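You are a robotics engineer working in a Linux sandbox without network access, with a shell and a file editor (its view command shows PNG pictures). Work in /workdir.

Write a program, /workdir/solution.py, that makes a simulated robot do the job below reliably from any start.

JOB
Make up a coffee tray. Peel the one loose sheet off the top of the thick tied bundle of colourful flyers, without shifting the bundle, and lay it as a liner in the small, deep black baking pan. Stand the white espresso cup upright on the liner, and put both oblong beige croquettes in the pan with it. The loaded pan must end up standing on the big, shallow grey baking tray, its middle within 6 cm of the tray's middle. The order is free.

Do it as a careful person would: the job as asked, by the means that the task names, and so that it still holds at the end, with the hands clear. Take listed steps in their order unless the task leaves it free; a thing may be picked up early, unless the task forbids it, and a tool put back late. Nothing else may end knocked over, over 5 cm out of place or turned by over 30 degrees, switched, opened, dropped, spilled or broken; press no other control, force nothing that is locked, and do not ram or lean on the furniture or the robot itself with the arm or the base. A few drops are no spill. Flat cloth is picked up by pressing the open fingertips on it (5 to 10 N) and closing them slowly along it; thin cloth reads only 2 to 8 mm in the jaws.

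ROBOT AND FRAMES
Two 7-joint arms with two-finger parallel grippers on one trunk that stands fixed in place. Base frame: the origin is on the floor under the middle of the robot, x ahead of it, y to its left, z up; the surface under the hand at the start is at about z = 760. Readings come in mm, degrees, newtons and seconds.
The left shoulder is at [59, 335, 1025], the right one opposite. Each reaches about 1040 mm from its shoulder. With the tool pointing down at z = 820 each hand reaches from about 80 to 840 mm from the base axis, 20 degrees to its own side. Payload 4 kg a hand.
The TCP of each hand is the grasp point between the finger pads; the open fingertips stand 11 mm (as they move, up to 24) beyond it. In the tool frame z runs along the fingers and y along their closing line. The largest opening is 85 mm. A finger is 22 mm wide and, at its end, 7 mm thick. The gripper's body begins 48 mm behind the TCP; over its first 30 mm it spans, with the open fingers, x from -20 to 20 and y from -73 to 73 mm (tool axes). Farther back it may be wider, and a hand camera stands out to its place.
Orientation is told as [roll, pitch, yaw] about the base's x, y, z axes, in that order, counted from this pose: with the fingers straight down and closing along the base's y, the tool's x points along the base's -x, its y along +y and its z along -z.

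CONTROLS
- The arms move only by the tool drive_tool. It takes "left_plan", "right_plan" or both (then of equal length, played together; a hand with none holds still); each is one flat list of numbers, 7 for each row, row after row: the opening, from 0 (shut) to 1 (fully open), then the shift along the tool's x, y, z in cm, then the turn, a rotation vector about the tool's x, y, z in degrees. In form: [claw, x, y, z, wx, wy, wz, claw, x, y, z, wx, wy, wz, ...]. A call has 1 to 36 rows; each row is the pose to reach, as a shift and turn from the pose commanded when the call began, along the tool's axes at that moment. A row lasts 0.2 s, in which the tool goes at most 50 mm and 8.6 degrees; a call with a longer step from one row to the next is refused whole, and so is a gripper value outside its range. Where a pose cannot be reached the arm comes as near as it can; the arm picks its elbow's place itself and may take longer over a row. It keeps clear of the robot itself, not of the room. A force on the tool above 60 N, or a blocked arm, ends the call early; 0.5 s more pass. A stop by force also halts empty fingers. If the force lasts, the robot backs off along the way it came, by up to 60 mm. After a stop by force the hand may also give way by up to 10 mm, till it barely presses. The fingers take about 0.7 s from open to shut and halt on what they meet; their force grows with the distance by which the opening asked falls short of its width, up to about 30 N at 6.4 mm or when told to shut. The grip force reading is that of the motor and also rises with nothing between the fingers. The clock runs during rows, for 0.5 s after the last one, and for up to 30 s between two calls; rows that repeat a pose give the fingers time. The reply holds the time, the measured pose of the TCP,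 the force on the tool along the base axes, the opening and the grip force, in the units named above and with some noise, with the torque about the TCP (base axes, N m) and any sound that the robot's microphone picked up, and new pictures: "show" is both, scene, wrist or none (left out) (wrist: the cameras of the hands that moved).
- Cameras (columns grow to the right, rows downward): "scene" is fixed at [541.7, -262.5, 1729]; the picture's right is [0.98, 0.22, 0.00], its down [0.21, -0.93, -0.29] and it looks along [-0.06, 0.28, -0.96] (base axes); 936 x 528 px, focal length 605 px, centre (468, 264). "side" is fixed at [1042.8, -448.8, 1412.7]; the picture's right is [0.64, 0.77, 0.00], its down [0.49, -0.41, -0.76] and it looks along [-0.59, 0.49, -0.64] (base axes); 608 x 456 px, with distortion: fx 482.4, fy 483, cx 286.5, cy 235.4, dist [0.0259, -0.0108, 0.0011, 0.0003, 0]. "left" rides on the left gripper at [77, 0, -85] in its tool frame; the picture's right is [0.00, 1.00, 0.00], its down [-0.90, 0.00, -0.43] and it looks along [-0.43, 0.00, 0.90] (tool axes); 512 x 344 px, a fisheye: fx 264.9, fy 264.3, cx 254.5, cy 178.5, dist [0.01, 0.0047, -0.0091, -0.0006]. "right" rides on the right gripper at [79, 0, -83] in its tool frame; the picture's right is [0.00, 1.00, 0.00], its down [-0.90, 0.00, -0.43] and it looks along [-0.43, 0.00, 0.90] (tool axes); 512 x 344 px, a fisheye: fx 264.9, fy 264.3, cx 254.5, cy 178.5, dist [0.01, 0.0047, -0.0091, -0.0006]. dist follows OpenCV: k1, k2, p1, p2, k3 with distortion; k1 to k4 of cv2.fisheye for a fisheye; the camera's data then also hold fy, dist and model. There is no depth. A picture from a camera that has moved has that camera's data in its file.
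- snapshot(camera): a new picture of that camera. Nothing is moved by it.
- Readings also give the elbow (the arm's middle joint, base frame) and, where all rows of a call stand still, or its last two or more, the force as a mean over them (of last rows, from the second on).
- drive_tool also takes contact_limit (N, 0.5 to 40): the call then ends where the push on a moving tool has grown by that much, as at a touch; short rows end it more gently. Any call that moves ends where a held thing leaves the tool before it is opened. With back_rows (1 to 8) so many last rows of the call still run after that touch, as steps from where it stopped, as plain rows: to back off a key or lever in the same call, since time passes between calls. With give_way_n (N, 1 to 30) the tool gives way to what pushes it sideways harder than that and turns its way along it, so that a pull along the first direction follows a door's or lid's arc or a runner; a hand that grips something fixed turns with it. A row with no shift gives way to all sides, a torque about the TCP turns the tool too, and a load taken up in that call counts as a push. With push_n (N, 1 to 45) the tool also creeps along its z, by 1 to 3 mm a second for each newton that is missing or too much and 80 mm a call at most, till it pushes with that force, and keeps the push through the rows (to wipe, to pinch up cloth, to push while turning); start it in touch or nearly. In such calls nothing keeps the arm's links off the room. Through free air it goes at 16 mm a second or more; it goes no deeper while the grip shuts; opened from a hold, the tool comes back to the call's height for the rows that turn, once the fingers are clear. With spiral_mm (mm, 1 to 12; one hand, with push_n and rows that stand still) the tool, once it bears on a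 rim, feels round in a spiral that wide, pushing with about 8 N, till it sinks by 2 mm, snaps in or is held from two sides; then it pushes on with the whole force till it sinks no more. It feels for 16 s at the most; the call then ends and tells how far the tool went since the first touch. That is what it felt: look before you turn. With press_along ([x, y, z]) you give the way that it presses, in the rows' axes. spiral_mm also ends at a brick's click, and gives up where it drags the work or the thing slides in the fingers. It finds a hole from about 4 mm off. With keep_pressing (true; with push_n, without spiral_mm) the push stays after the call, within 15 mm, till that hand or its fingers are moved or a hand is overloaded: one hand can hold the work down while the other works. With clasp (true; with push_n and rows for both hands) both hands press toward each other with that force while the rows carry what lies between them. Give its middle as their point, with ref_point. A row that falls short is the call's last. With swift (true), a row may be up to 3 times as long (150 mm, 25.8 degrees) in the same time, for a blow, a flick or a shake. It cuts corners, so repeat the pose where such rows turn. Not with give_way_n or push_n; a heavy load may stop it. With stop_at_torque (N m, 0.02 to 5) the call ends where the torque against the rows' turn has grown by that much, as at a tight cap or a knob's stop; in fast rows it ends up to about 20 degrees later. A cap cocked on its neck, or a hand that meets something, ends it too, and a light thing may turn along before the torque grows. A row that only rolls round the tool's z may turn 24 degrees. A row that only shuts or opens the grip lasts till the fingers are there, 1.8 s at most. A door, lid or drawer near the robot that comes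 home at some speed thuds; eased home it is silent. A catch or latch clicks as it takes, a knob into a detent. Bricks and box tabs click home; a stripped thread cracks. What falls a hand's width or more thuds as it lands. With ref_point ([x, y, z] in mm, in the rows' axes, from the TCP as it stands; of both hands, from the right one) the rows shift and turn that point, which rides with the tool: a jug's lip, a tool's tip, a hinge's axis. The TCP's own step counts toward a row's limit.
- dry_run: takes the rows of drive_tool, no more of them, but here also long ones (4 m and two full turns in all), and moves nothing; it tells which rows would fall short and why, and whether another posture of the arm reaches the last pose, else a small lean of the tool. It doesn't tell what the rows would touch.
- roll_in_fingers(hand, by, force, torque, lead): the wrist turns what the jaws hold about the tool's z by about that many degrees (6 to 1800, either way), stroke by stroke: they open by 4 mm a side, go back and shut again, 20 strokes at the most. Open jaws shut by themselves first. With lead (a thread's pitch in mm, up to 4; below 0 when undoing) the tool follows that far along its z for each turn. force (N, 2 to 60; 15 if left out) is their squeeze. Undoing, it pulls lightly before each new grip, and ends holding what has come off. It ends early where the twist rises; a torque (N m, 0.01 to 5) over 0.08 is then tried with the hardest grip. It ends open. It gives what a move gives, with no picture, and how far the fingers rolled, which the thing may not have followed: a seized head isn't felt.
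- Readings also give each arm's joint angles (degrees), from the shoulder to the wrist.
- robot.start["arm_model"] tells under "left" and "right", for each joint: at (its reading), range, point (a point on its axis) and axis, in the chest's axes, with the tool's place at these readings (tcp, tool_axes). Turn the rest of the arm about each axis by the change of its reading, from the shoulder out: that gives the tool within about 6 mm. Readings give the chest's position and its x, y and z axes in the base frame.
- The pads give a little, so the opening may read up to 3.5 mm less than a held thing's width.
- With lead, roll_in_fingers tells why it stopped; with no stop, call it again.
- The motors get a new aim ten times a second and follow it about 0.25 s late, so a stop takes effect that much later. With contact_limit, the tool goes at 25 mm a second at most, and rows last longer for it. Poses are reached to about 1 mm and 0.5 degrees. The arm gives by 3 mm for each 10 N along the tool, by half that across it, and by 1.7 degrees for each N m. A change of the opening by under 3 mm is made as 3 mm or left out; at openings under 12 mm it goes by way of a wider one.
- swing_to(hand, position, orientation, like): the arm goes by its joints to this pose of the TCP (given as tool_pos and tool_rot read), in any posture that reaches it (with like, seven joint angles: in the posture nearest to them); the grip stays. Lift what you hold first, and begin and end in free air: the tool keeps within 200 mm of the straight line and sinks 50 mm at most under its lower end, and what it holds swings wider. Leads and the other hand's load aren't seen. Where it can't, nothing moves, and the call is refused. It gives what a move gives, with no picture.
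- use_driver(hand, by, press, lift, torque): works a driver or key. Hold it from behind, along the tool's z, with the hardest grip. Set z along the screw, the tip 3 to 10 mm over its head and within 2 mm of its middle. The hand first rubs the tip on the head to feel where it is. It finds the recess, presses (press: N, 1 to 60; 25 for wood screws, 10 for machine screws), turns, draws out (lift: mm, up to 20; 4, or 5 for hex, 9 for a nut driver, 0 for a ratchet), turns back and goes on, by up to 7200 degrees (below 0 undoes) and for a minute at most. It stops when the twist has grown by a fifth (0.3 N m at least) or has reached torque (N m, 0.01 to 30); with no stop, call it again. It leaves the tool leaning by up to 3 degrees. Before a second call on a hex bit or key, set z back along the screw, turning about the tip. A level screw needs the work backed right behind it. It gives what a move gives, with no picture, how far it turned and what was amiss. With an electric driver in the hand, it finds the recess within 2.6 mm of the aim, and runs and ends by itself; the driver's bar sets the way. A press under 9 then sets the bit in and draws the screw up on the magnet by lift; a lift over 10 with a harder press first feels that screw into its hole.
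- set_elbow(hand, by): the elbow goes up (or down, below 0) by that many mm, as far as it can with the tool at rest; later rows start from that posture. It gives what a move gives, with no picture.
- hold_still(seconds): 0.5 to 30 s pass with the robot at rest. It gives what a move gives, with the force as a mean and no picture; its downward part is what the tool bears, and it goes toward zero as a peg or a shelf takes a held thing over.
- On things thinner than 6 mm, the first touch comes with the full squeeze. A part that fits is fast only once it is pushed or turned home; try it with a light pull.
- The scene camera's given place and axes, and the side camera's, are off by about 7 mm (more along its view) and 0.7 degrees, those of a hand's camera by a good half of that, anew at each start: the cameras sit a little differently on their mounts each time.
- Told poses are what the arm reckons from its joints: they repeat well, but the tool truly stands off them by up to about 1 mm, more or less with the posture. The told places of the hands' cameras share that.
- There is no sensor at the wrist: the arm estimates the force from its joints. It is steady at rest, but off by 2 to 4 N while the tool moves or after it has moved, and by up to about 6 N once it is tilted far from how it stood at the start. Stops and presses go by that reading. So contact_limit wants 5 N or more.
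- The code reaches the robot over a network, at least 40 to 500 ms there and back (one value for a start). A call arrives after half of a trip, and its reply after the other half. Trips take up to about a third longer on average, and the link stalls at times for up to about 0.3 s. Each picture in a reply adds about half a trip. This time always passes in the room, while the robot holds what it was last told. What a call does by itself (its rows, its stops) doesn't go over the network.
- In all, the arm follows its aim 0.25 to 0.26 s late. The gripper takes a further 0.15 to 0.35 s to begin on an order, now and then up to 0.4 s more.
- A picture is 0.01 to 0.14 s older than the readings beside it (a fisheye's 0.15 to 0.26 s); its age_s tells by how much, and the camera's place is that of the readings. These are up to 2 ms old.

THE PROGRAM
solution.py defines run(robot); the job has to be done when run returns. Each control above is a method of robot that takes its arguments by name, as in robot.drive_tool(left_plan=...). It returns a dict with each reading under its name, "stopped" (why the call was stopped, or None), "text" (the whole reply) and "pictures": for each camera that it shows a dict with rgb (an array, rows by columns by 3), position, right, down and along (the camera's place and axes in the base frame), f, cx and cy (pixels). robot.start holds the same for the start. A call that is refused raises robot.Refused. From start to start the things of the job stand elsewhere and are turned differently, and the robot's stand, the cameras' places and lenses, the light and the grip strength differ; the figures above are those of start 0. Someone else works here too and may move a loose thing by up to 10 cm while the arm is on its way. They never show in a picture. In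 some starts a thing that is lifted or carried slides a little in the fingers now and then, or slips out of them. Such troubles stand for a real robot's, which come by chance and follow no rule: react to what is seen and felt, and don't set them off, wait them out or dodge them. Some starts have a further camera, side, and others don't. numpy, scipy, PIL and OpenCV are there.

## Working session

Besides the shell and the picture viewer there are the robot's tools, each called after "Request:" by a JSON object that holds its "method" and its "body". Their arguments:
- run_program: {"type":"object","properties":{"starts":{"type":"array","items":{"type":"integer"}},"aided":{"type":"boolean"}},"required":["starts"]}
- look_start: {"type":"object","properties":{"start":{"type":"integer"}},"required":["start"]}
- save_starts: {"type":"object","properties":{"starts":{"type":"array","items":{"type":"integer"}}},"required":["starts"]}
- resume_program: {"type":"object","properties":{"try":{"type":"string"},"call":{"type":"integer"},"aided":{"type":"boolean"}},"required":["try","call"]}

Start 0 reads:
time: 0.0
left_tool_pos: [513.1, 178.4, 1023.7]
left_tool_rot: [0.0, 0.0, 0.0]
left_ft_force: [0.0, 0.0, 0.0]
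left_torque: [0.0, 0.0, 0.0]
left_grip_width: 85.3
left_gripper_force: 0.1
left_joint angles: [-10.0, 31.8, -48.5, 78.5, 23.6, 80.1, 141.8]
left_elbow: [272.9, 375.0, 1384.8]
right_tool_pos: [429.6, -164.4, 1058.8]
right_tool_rot: [0.0, 0.0, 0.0]
right_ft_force: [0.0, 0.0, 0.0]
right_torque: [0.0, 0.0, 0.0]
right_grip_width: 85.3
right_gripper_force: 0.1
right_joint angles: [-8.0, 18.4, -43.9, 87.6, 12.9, 79.2, 143.1]
right_elbow: [186.0, -354.9, 1426.1]
chest position: [0.1, 0.0, 1024.8]
chest axes: [[1.0, 0.0, 0.0], [0.0, 1.0, 0.0], [0.0, 0.0, 1.0]]
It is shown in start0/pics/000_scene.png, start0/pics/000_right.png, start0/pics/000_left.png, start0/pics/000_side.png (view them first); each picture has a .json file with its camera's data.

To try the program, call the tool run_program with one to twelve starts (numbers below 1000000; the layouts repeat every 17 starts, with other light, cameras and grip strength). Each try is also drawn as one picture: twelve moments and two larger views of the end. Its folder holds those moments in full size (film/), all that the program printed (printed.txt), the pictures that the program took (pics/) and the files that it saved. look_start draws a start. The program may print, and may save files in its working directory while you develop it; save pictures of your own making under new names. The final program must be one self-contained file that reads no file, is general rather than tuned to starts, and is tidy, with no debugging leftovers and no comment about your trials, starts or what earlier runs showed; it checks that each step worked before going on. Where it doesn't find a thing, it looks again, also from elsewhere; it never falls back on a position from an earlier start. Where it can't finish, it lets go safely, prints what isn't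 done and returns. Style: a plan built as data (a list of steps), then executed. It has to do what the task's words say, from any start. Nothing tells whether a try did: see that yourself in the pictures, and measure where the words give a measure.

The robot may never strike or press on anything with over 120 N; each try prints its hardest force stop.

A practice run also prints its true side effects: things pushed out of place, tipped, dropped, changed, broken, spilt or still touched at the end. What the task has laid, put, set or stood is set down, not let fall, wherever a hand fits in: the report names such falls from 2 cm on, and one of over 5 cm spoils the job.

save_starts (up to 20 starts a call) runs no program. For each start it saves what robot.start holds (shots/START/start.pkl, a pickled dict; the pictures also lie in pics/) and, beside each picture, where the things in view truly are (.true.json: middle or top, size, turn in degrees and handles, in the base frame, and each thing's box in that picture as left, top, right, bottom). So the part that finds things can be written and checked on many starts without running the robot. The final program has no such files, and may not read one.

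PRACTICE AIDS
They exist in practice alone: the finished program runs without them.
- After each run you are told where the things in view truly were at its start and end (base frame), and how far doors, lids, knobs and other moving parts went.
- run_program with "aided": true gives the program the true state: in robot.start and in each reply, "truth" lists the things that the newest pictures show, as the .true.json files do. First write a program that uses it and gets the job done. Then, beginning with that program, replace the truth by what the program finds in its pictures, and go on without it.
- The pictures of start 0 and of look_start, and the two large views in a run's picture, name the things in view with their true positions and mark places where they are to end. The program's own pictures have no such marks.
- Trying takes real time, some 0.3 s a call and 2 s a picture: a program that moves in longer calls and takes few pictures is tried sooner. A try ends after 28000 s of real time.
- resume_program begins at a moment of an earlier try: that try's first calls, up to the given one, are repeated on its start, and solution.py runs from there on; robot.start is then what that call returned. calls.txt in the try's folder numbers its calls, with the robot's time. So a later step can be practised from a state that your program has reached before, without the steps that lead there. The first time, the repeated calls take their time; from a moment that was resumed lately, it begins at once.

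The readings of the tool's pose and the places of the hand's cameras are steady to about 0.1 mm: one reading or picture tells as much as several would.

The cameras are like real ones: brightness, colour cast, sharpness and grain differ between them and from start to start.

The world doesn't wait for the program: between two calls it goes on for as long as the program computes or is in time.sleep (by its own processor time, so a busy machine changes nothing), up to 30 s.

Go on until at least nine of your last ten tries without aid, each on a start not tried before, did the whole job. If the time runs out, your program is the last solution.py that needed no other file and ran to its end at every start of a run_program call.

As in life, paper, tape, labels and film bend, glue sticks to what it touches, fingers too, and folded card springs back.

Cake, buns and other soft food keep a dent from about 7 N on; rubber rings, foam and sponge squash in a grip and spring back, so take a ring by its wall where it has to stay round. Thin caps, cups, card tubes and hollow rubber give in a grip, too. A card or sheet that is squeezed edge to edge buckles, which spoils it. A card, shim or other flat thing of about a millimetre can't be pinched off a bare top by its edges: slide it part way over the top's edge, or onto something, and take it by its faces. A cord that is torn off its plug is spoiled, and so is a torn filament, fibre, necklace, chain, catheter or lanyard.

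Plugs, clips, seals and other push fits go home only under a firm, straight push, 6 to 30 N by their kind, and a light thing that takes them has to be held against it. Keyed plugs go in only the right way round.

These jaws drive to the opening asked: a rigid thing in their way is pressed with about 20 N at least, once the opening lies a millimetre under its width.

```bash
cd /workdir; ls -laR . | head -50; cat start0/pics/*.json; nproc; free -g; python3 -c "import cv2, numpy, scipy; print(cv2.__version__, numpy.__version__, scipy.__version__)"; pip list 2>/dev/null
```

```text
.:
total 16
drwxr-xr-x  4 agent agent 4096 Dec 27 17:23 .
drwxr-xr-x 22 root  root  4096 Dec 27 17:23 ..
drwxr-xr-x  2 agent agent 4096 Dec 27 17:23 pics
drwxr-xr-x  3 agent agent 4096 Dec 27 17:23 start0

./pics:
total 8
drwxr-xr-x 2 agent agent 4096 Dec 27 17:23 .
drwxr-xr-x 4 agent agent 4096 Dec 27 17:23 ..

./start0:
total 12
drwxr-xr-x 3 agent agent 4096 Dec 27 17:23 .
drwxr-xr-x 4 agent agent 4096 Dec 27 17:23 ..
drwxr-xr-x 2 agent agent 4096 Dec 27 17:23 pics

./start0/pics:
total 1684
drwxr-xr-x 2 agent agent   4096 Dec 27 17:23 .
drwxr-xr-x 3 agent agent   4096 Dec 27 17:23 ..
-rw-r--r-- 1 agent agent    269 Jan  1  1970 000_left.json
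-rw-r--r-- 1 agent agent 292567 Jan  1  1970 000_left.png
-rw-r--r-- 1 agent agent    271 Jan  1  1970 000_right.json
-rw-r--r-- 1 agent agent 261902 Jan  1  1970 000_right.png
-rw-r--r-- 1 agent agent    195 Jan  1  1970 000_scene.json
-rw-r--r-- 1 agent agent 694876 Jan  1  1970 000_scene.png
-rw-r--r-- 1 agent agent    274 Jan  1  1970 000_side.json
-rw-r--r-- 1 agent agent 444560 Jan  1  1970 000_side.png
{"position": [436.2, 178.5, 1107.2], "right": [0.0023, 1.0, 0.0003], "down": [0.9029, -0.0022, 0.4298], "along": [0.4298, -0.0007, -0.9029], "f": 264.9, "cx": 254.5, "cy": 178.5, "fy": 264.3, "dist": [0.01, 0.0047, -0.0091, -0.0006], "model": "fisheye", "age_s": 0.212}{"position": [350.5, -163.5, 1142.0], "right": [0.0028, 1.0, -0.0004], "down": [0.9031, -0.0023, 0.4296], "along": [0.4295, -0.0016, -0.9031], "f": 264.9, "cx": 254.5, "cy": 178.5, "fy": 264.3, "dist": [0.01, 0.0047, -0.0091, -0.0006], "model": "fisheye", "age_s": 0.192}{"position": [541.7, -262.5, 1729.0], "right": [0.9752, 0.2215, 0.0], "down": [0.212, -0.9334, -0.2894], "along": [-0.0641, 0.2822, -0.9572], "f": 604.8, "cx": 468.0, "cy": 264.0, "age_s": 0.101}{"position": [1042.8, -448.8, 1412.7], "right": [0.6429, 0.766, 0.0], "down": [0.4936, -0.4143, -0.7647], "along": [-0.5857, 0.4916, -0.6444], "f": 482.4, "cx": 286.5, "cy": 235.4, "fy": 483.0, "dist": [0.0259, -0.0108, 0.0011, 0.0003, 0], "model": "radial", "age_s": 0.111}2
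               total        used        free      shared  buff/cache   available
Mem:               3           0           3           0           0           3
Swap:              0           0           0
4.12.0 2.3.5 1.16.1
```

View /workdir/start0/pics/000_scene.png

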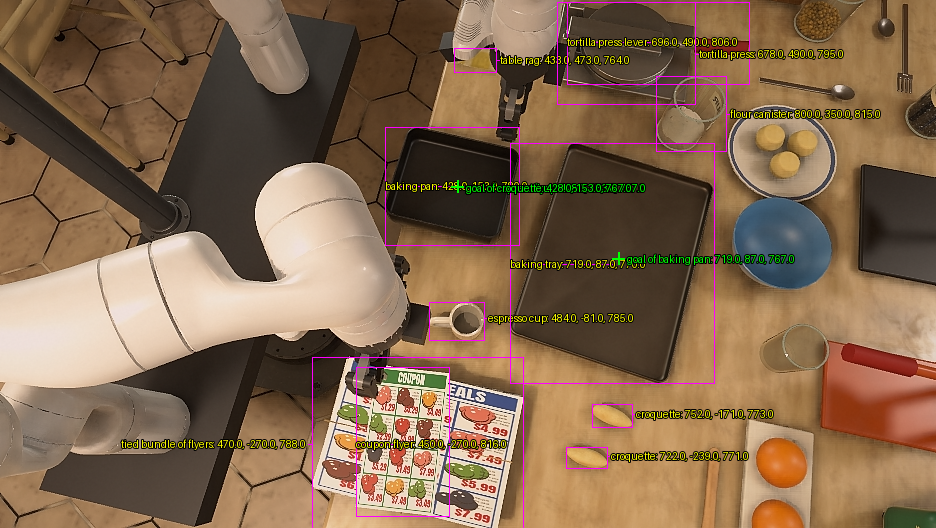

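View /workdir/start0/pics/000_right.png

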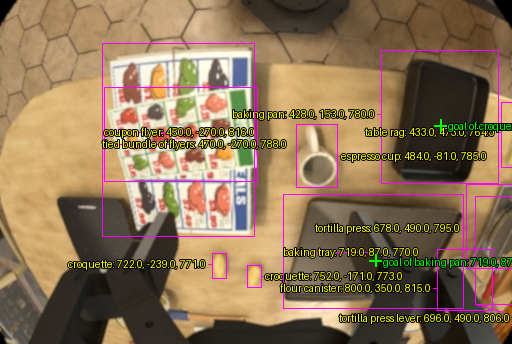

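View /workdir/start0/pics/000_left.png

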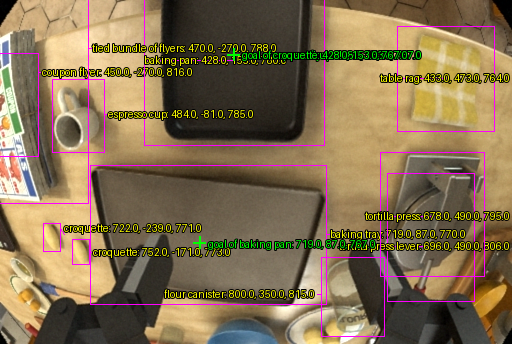

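View /workdir/start0/pics/000_side.png

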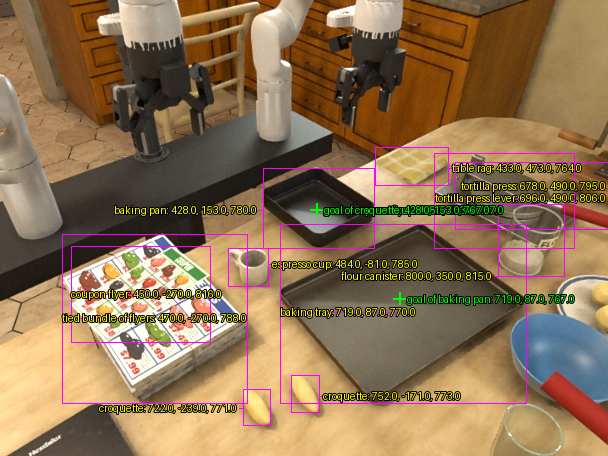

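Request:
{"method": "save_starts", "body": {"starts": [0,1,2,3,4,5,6,7,8,9,10,11,12,13,14,15,16]}}

```text
shots/0: start.pkl, pics/000_scene.true.json, pics/000_right.true.json, pics/000_left.true.json, pics/000_side.true.json
shots/1: start.pkl, pics/000_scene.true.json, pics/000_right.true.json, pics/000_left.true.json, pics/000_side.true.json
shots/2: start.pkl, pics/000_scene.true.json, pics/000_right.true.json, pics/000_left.true.json, pics/000_side.true.json
shots/3: start.pkl, pics/000_scene.true.json, pics/000_right.true.json, pics/000_left.true.json, pics/000_side.true.json
shots/4: start.pkl, pics/000_scene.true.json, pics/000_right.true.json, pics/000_left.true.json, pics/000_side.true.json
shots/5: start.pkl, pics/000_scene.true.json, pics/000_right.true.json, pics/000_left.true.json, pics/000_side.true.json
shots/6: start.pkl, pics/000_scene.true.json, pics/000_right.true.json, pics/000_left.true.json, pics/000_side.true.json
shots/7: start.pkl, pics/000_scene.true.json, pics/000_right.true.json, pics/000_left.true.json, pics/000_side.true.json
shots/8: start.pkl, pics/000_scene.true.json, pics/000_right.true.json, pics/000_left.true.json, pics/000_side.true.json
shots/9: start.pkl, pics/000_scene.true.json, pics/000_right.true.json, pics/000_left.true.json, pics/000_side.true.json
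shots/10: start.pkl, pics/000_scene.true.json, pics/000_right.true.json, pics/000_left.true.json, pics/000_side.true.json
shots/11: start.pkl, pics/000_scene.true.json, pics/000_right.true.json, pics/000_left.true.json, pics/000_side.true.json
shots/12: start.pkl, pics/000_scene.true.json, pics/000_right.true.json, pics/000_left.true.json, pics/000_side.true.json
shots/13: start.pkl, pics/000_scene.true.json, pics/000_right.true.json, pics/000_left.true.json, pics/000_side.true.json
shots/14: start.pkl, pics/000_scene.true.json, pics/000_right.true.json, pics/000_left.true.json, pics/000_side.true.json
shots/15: start.pkl, pics/000_scene.true.json, pics/000_right.true.json, pics/000_left.true.json, pics/000_side.true.json
shots/16: start.pkl, pics/000_scene.true.json, pics/000_right.true.json, pics/000_left.true.json, pics/000_side.true.json
```

```bash
cd /workdir; ls shots/1/pics; cat shots/0/pics/000_scene.true.json; echo; python3 -c "
import pickle
d=pickle.load(open('shots/0/start.pkl','rb'))
for k,v in d.items():
    if k=='pictures':
        for c,p in v.items(): print(c,{a:(b if a!='rgb' else b.shape) for a,b in p.items()})
    else: print(k,repr(v))
"
```

```text
000_left.json
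000_left.png
000_left.true.json
000_right.json
000_right.png
000_right.true.json
000_scene.json
000_scene.png
000_scene.true.json
000_side.json
000_side.png
000_side.true.json
{"time_s": 0.0, "things": [{"name": "coupon flyer", "centre": [450.0, -270.0, 816.0], "corners": [[515.0, -364.0, 816.0], [494.0, -165.0, 816.0], [385.0, -176.0, 816.0], [406.0, -375.0, 816.0]], "top_z": 817.0, "own_corners": [[406.0, -375.0, 816.0], [515.0, -364.0, 816.0], [494.0, -165.0, 816.0], [385.0, -176.0, 816.0]], "lies_open": 1.0, "box": [356, 367, 449, 516]}, {"name": "baking pan", "centre": [428.0, 153.0, 780.0], "size": [170.0, 200.0, 40.0], "yaw": -92.0, "tilt": 0, "foot_top_z": [760.0, 800.0], "box": [385, 127, 519, 245]}, {"name": "espresso cup", "centre": [484.0, -81.0, 785.0], "size": [91.0, 53.0, 50.0], "yaw": -168.0, "tilt": 0, "foot_top_z": [760.0, 810.0], "handles": [[446.0, -89.0, 788.0]], "box": [429, 302, 484, 340]}, {"name": "croquette", "centre": [722.0, -239.0, 771.0], "size": [65.0, 26.0, 26.0], "yaw": 177.0, "tilt": 23, "foot_top_z": [753.0, 789.0], "box": [566, 447, 607, 468]}, {"name": "croquette", "centre": [752.0, -171.0, 773.0], "size": [65.0, 26.0, 26.0], "yaw": -9.0, "tilt": 7, "foot_top_z": [756.0, 790.0], "box": [592, 404, 632, 427]}, {"name": "baking tray", "centre": [719.0, 87.0, 770.0], "size": [360.0, 260.0, 20.0], "yaw": -97.0, "tilt": 0, "foot_top_z": [760.0, 780.0], "box": [510, 143, 714, 383]}, {"name": "tied bundle of flyers", "centre": [470.0, -270.0, 788.0], "size": [280.0, 200.0, 56.0], "yaw": 0.0, "tilt": 0, "foot_top_z": [760.0, 816.0], "box": [312, 357, 523, 528]}, {"name": "flour canister", "centre": [800.0, 350.0, 815.0], "size": [84.0, 84.0, 110.0], "yaw": 90.0, "tilt": 0, "foot_top_z": [760.0, 870.0], "box": [656, 76, 726, 151]}, {"name": "table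 rag", "centre": [433.0, 473.0, 764.0], "corners": [[500.0, 405.0, 761.0], [500.0, 533.0, 767.0], [370.0, 536.0, 761.0], [372.0, 406.0, 761.0]], "top_z": 782.0, "own_corners": [[370.0, 536.0, 761.0], [369.0, 529.0, 762.0], [373.0, 530.0, 764.0], [381.0, 534.0, 765.0]], "lies_open": 0.29, "box": [454, 48, 496, 72]}, {"name": "tortilla press lever", "centre": [696.0, 490.0, 806.0], "handles": [[840.0, 490.0, 833.0]], "moves": "turns", "axis": [0.0, -1.0, 0.0], "pivot": [577.0, 490.0, 800.0], "now": -0.0, "shut_open": [0.0, 105.0], "box": [567, 2, 749, 84]}, {"name": "tortilla press", "centre": [678.0, 490.0, 795.0], "size": [170.0, 252.0, 70.0], "yaw": 90.0, "tilt": 0, "foot_top_z": [760.0, 830.0], "box": [557, 2, 695, 104]}]}
stopped None
text 'time: 0.0\nleft_tool_pos: [513.1, 178.4, 1023.7]\nleft_tool_rot: [0.0, 0.0, 0.0]\nleft_ft_force: [0.0, 0.0, 0.0]\nleft_torque: [0.0, 0.0, 0.0]\nleft_grip_width: 85.3\nleft_gripper_force: 0.1\nleft_joint angles: [-10.0, 31.8, -48.5, 78.5, 23.6, 80.1, 141.8]\nleft_elbow: [272.9, 375.0, 1384.8]\nright_tool_pos: [429.6, -164.4, 1058.8]\nright_tool_rot: [0.0, 0.0, 0.0]\nright_ft_force: [0.0, 0.0, 0.0]\nright_torque: [0.0, 0.0, 0.0]\nright_grip_width: 85.3\nright_gripper_force: 0.1\nright_joint angles: [-8.0, 18.4, -43.9, 87.6, 12.9, 79.2, 143.1]\nright_elbow: [186.0, -354.9, 1426.1]\nchest position: [0.1, 0.0, 1024.8]\nchest axes: [[1.0, 0.0, 0.0], [0.0, 1.0, 0.0], [0.0, 0.0, 1.0]]'
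time 0.0
left_tool_pos [513.1, 178.4, 1023.7]
left_tool_rot [0.0, 0.0, 0.0]
left_ft_force [0.0, 0.0, 0.0]
left_torque [0.0, 0.0, 0.0]
left_grip_width 85.3
left_gripper_force 0.1
left_joint angles [-10.0, 31.8, -48.5, 78.5, 23.6, 80.1, 141.8]
left_elbow [272.9, 375.0, 1384.8]
right_tool_pos [429.6, -164.4, 1058.8]
right_tool_rot [0.0, 0.0, 0.0]
right_ft_force [0.0, 0.0, 0.0]
right_torque [0.0, 0.0, 0.0]
right_grip_width 85.3
right_gripper_force 0.1
right_joint angles [-8.0, 18.4, -43.9, 87.6, 12.9, 79.2, 143.1]
right_elbow [186.0, -354.9, 1426.1]
chest position [0.1, 0.0, 1024.8]
chest axes [[1.0, 0.0, 0.0], [0.0, 1.0, 0.0], [0.0, 0.0, 1.0]]
scene {'position': array([ 541.7, -262.5, 1729. ]), 'right': array([0.9752, 0.2215, 0.    ]), 'down': array([ 0.212 , -0.9334, -0.2894]), 'along': array([-0.0641,  0.2822, -0.9572]), 'f': 604.8, 'cx': 468.0, 'cy': 264.0, 'age_s': 0.101, 'rgb': (528, 936, 3)}
right {'position': array([ 350.5, -163.5, 1142. ]), 'right': array([ 2.8e-03,  1.0e+00, -4.0e-04]), 'down': array([ 0.9031, -0.0023,  0.4296]), 'along': array([ 0.4295, -0.0016, -0.9031]), 'f': 264.9, 'cx': 254.5, 'cy': 178.5, 'fy': 264.3, 'dist': array([ 0.01  ,  0.0047, -0.0091, -0.0006]), 'model': 'fisheye', 'age_s': 0.192, 'rgb': (344, 512, 3)}
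left {'position': array([ 436.2,  178.5, 1107.2]), 'right': array([2.3e-03, 1.0e+00, 3.0e-04]), 'down': array([ 0.9029, -0.0022,  0.4298]), 'along': array([ 4.298e-01, -7.000e-04, -9.029e-01]), 'f': 264.9, 'cx': 254.5, 'cy': 178.5, 'fy': 264.3, 'dist': array([ 0.01  ,  0.0047, -0.0091, -0.0006]), 'model': 'fisheye', 'age_s': 0.212, 'rgb': (344, 512, 3)}
side {'position': array([1042.8, -448.8, 1412.7]), 'right': array([0.6429, 0.766 , 0.    ]), 'down': array([ 0.4936, -0.4143, -0.7647]), 'along': array([-0.5857,  0.4916, -0.6444]), 'f': 482.4, 'cx': 286.5, 'cy': 235.4, 'fy': 483.0, 'dist': array([ 0.0259, -0.0108,  0.0011,  0.0003,  0.    ]), 'model': 'radial', 'age_s': 0.111, 'rgb': (456, 608, 3)}
arm_model {'left': {'at': [-9.98, 31.82, -48.51, 78.48, 23.65, 80.05, 141.81], 'range': [[-175.0, 175.0], [-126.0, 126.0], [-175.0, 175.0], [2.0, 145.0], [-175.0, 175.0], [-117.0, 117.0], [-175.0, 175.0]], 'point': [[60.0, 330.0, -128.4], [59.1, 335.3, 0.0], [167.2, 360.8, 178.8], [273.2, 375.1, 360.1], [431.3, 243.3, 326.6], [513.2, 178.7, 308.3], [513.1, 178.5, 140.9]], 'axis': [[0.0, 0.0, -1.0], [-0.1732, 0.9849, 0.0], [0.5192, 0.0913, 0.8497], [0.5121, 0.7628, -0.3949], [0.7742, -0.609, -0.1725], [0.6183, 0.7859, 0.0002], [0.0003, 0.0, -1.0]], 'slides': [False, False, False, False, False, False, False], 'tcp': [513.1, 178.6, -1.2], 'tool_axes': [[-1.0, 0.0001, -0.0003], [0.0001, 1.0, 0.0], [0.0003, 0.0, -1.0]]}, 'right': {'at': [-8.01, 18.37, -43.95, 87.58, 12.89, 79.25, 143.07], 'range': [[-175.0, 175.0], [-126.0, 126.0], [-175.0, 175.0], [2.0, 145.0], [-175.0, 175.0], [-117.0, 117.0], [-175.0, 175.0]], 'point': [[60.0, -330.0, -128.4], [59.3, -335.3, 0.0], [124.0, -350.9, 199.7], [186.2, -355.0, 400.7], [346.4, -226.9, 363.2], [429.6, -164.3, 343.4], [429.5, -164.3, 175.9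]], 'axis': [[0.0, 0.0, 1.0], [0.1393, 0.9903, 0.0], [-0.3122, 0.0439, -0.949], [-0.5519, 0.8047, 0.2188], [-0.7857, -0.5897, 0.1867], [-0.6003, 0.7998, -0.0004], [-0.0001, 0.0004, 1.0]], 'slides': [False, False, False, False, False, False, False], 'tcp': [429.5, -164.3, 33.9], 'tool_axes': [[-1.0, 0.0007, -0.0001], [0.0007, 1.0, -0.0004], [0.0001, -0.0004, -1.0]]}}
```

```bash
cd /workdir; mkdir -p dev; cat > dev/mont.py <<'E'
import pickle,cv2,numpy as np,sys
def load(s): return pickle.load(open(f'/workdir/shots/{s}/start.pkl','rb'))
if __name__=='__main__':
    for k in range(0,17,4):
        ims=[load(s)['pictures']['scene']['rgb'][...,::-1].copy() for s in range(k,min(17,k+4))]
        for i,im in enumerate(ims): cv2.putText(im,str(k+i),(10,30),0,1,(0,255,0),2)
        while len(ims)<4: ims.append(np.zeros_like(ims[0]))
        print([i.shape for i in ims])
        cv2.imwrite(f'/workdir/dev/m{k}.png',np.vstack([np.hstack(ims[:2]),np.hstack(ims[2:])]))
E
python3 dev/mont.py
```

```text
[(528, 936, 3), (528, 936, 3), (528, 936, 3), (528, 936, 3)]
[(528, 936, 3), (528, 936, 3), (528, 936, 3), (528, 936, 3)]
[(528, 936, 3), (528, 936, 3), (528, 936, 3), (528, 936, 3)]
[(528, 936, 3), (528, 936, 3), (528, 936, 3), (528, 936, 3)]
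[(528, 936, 3), (528, 936, 3), (528, 936, 3), (528, 936, 3)]
```

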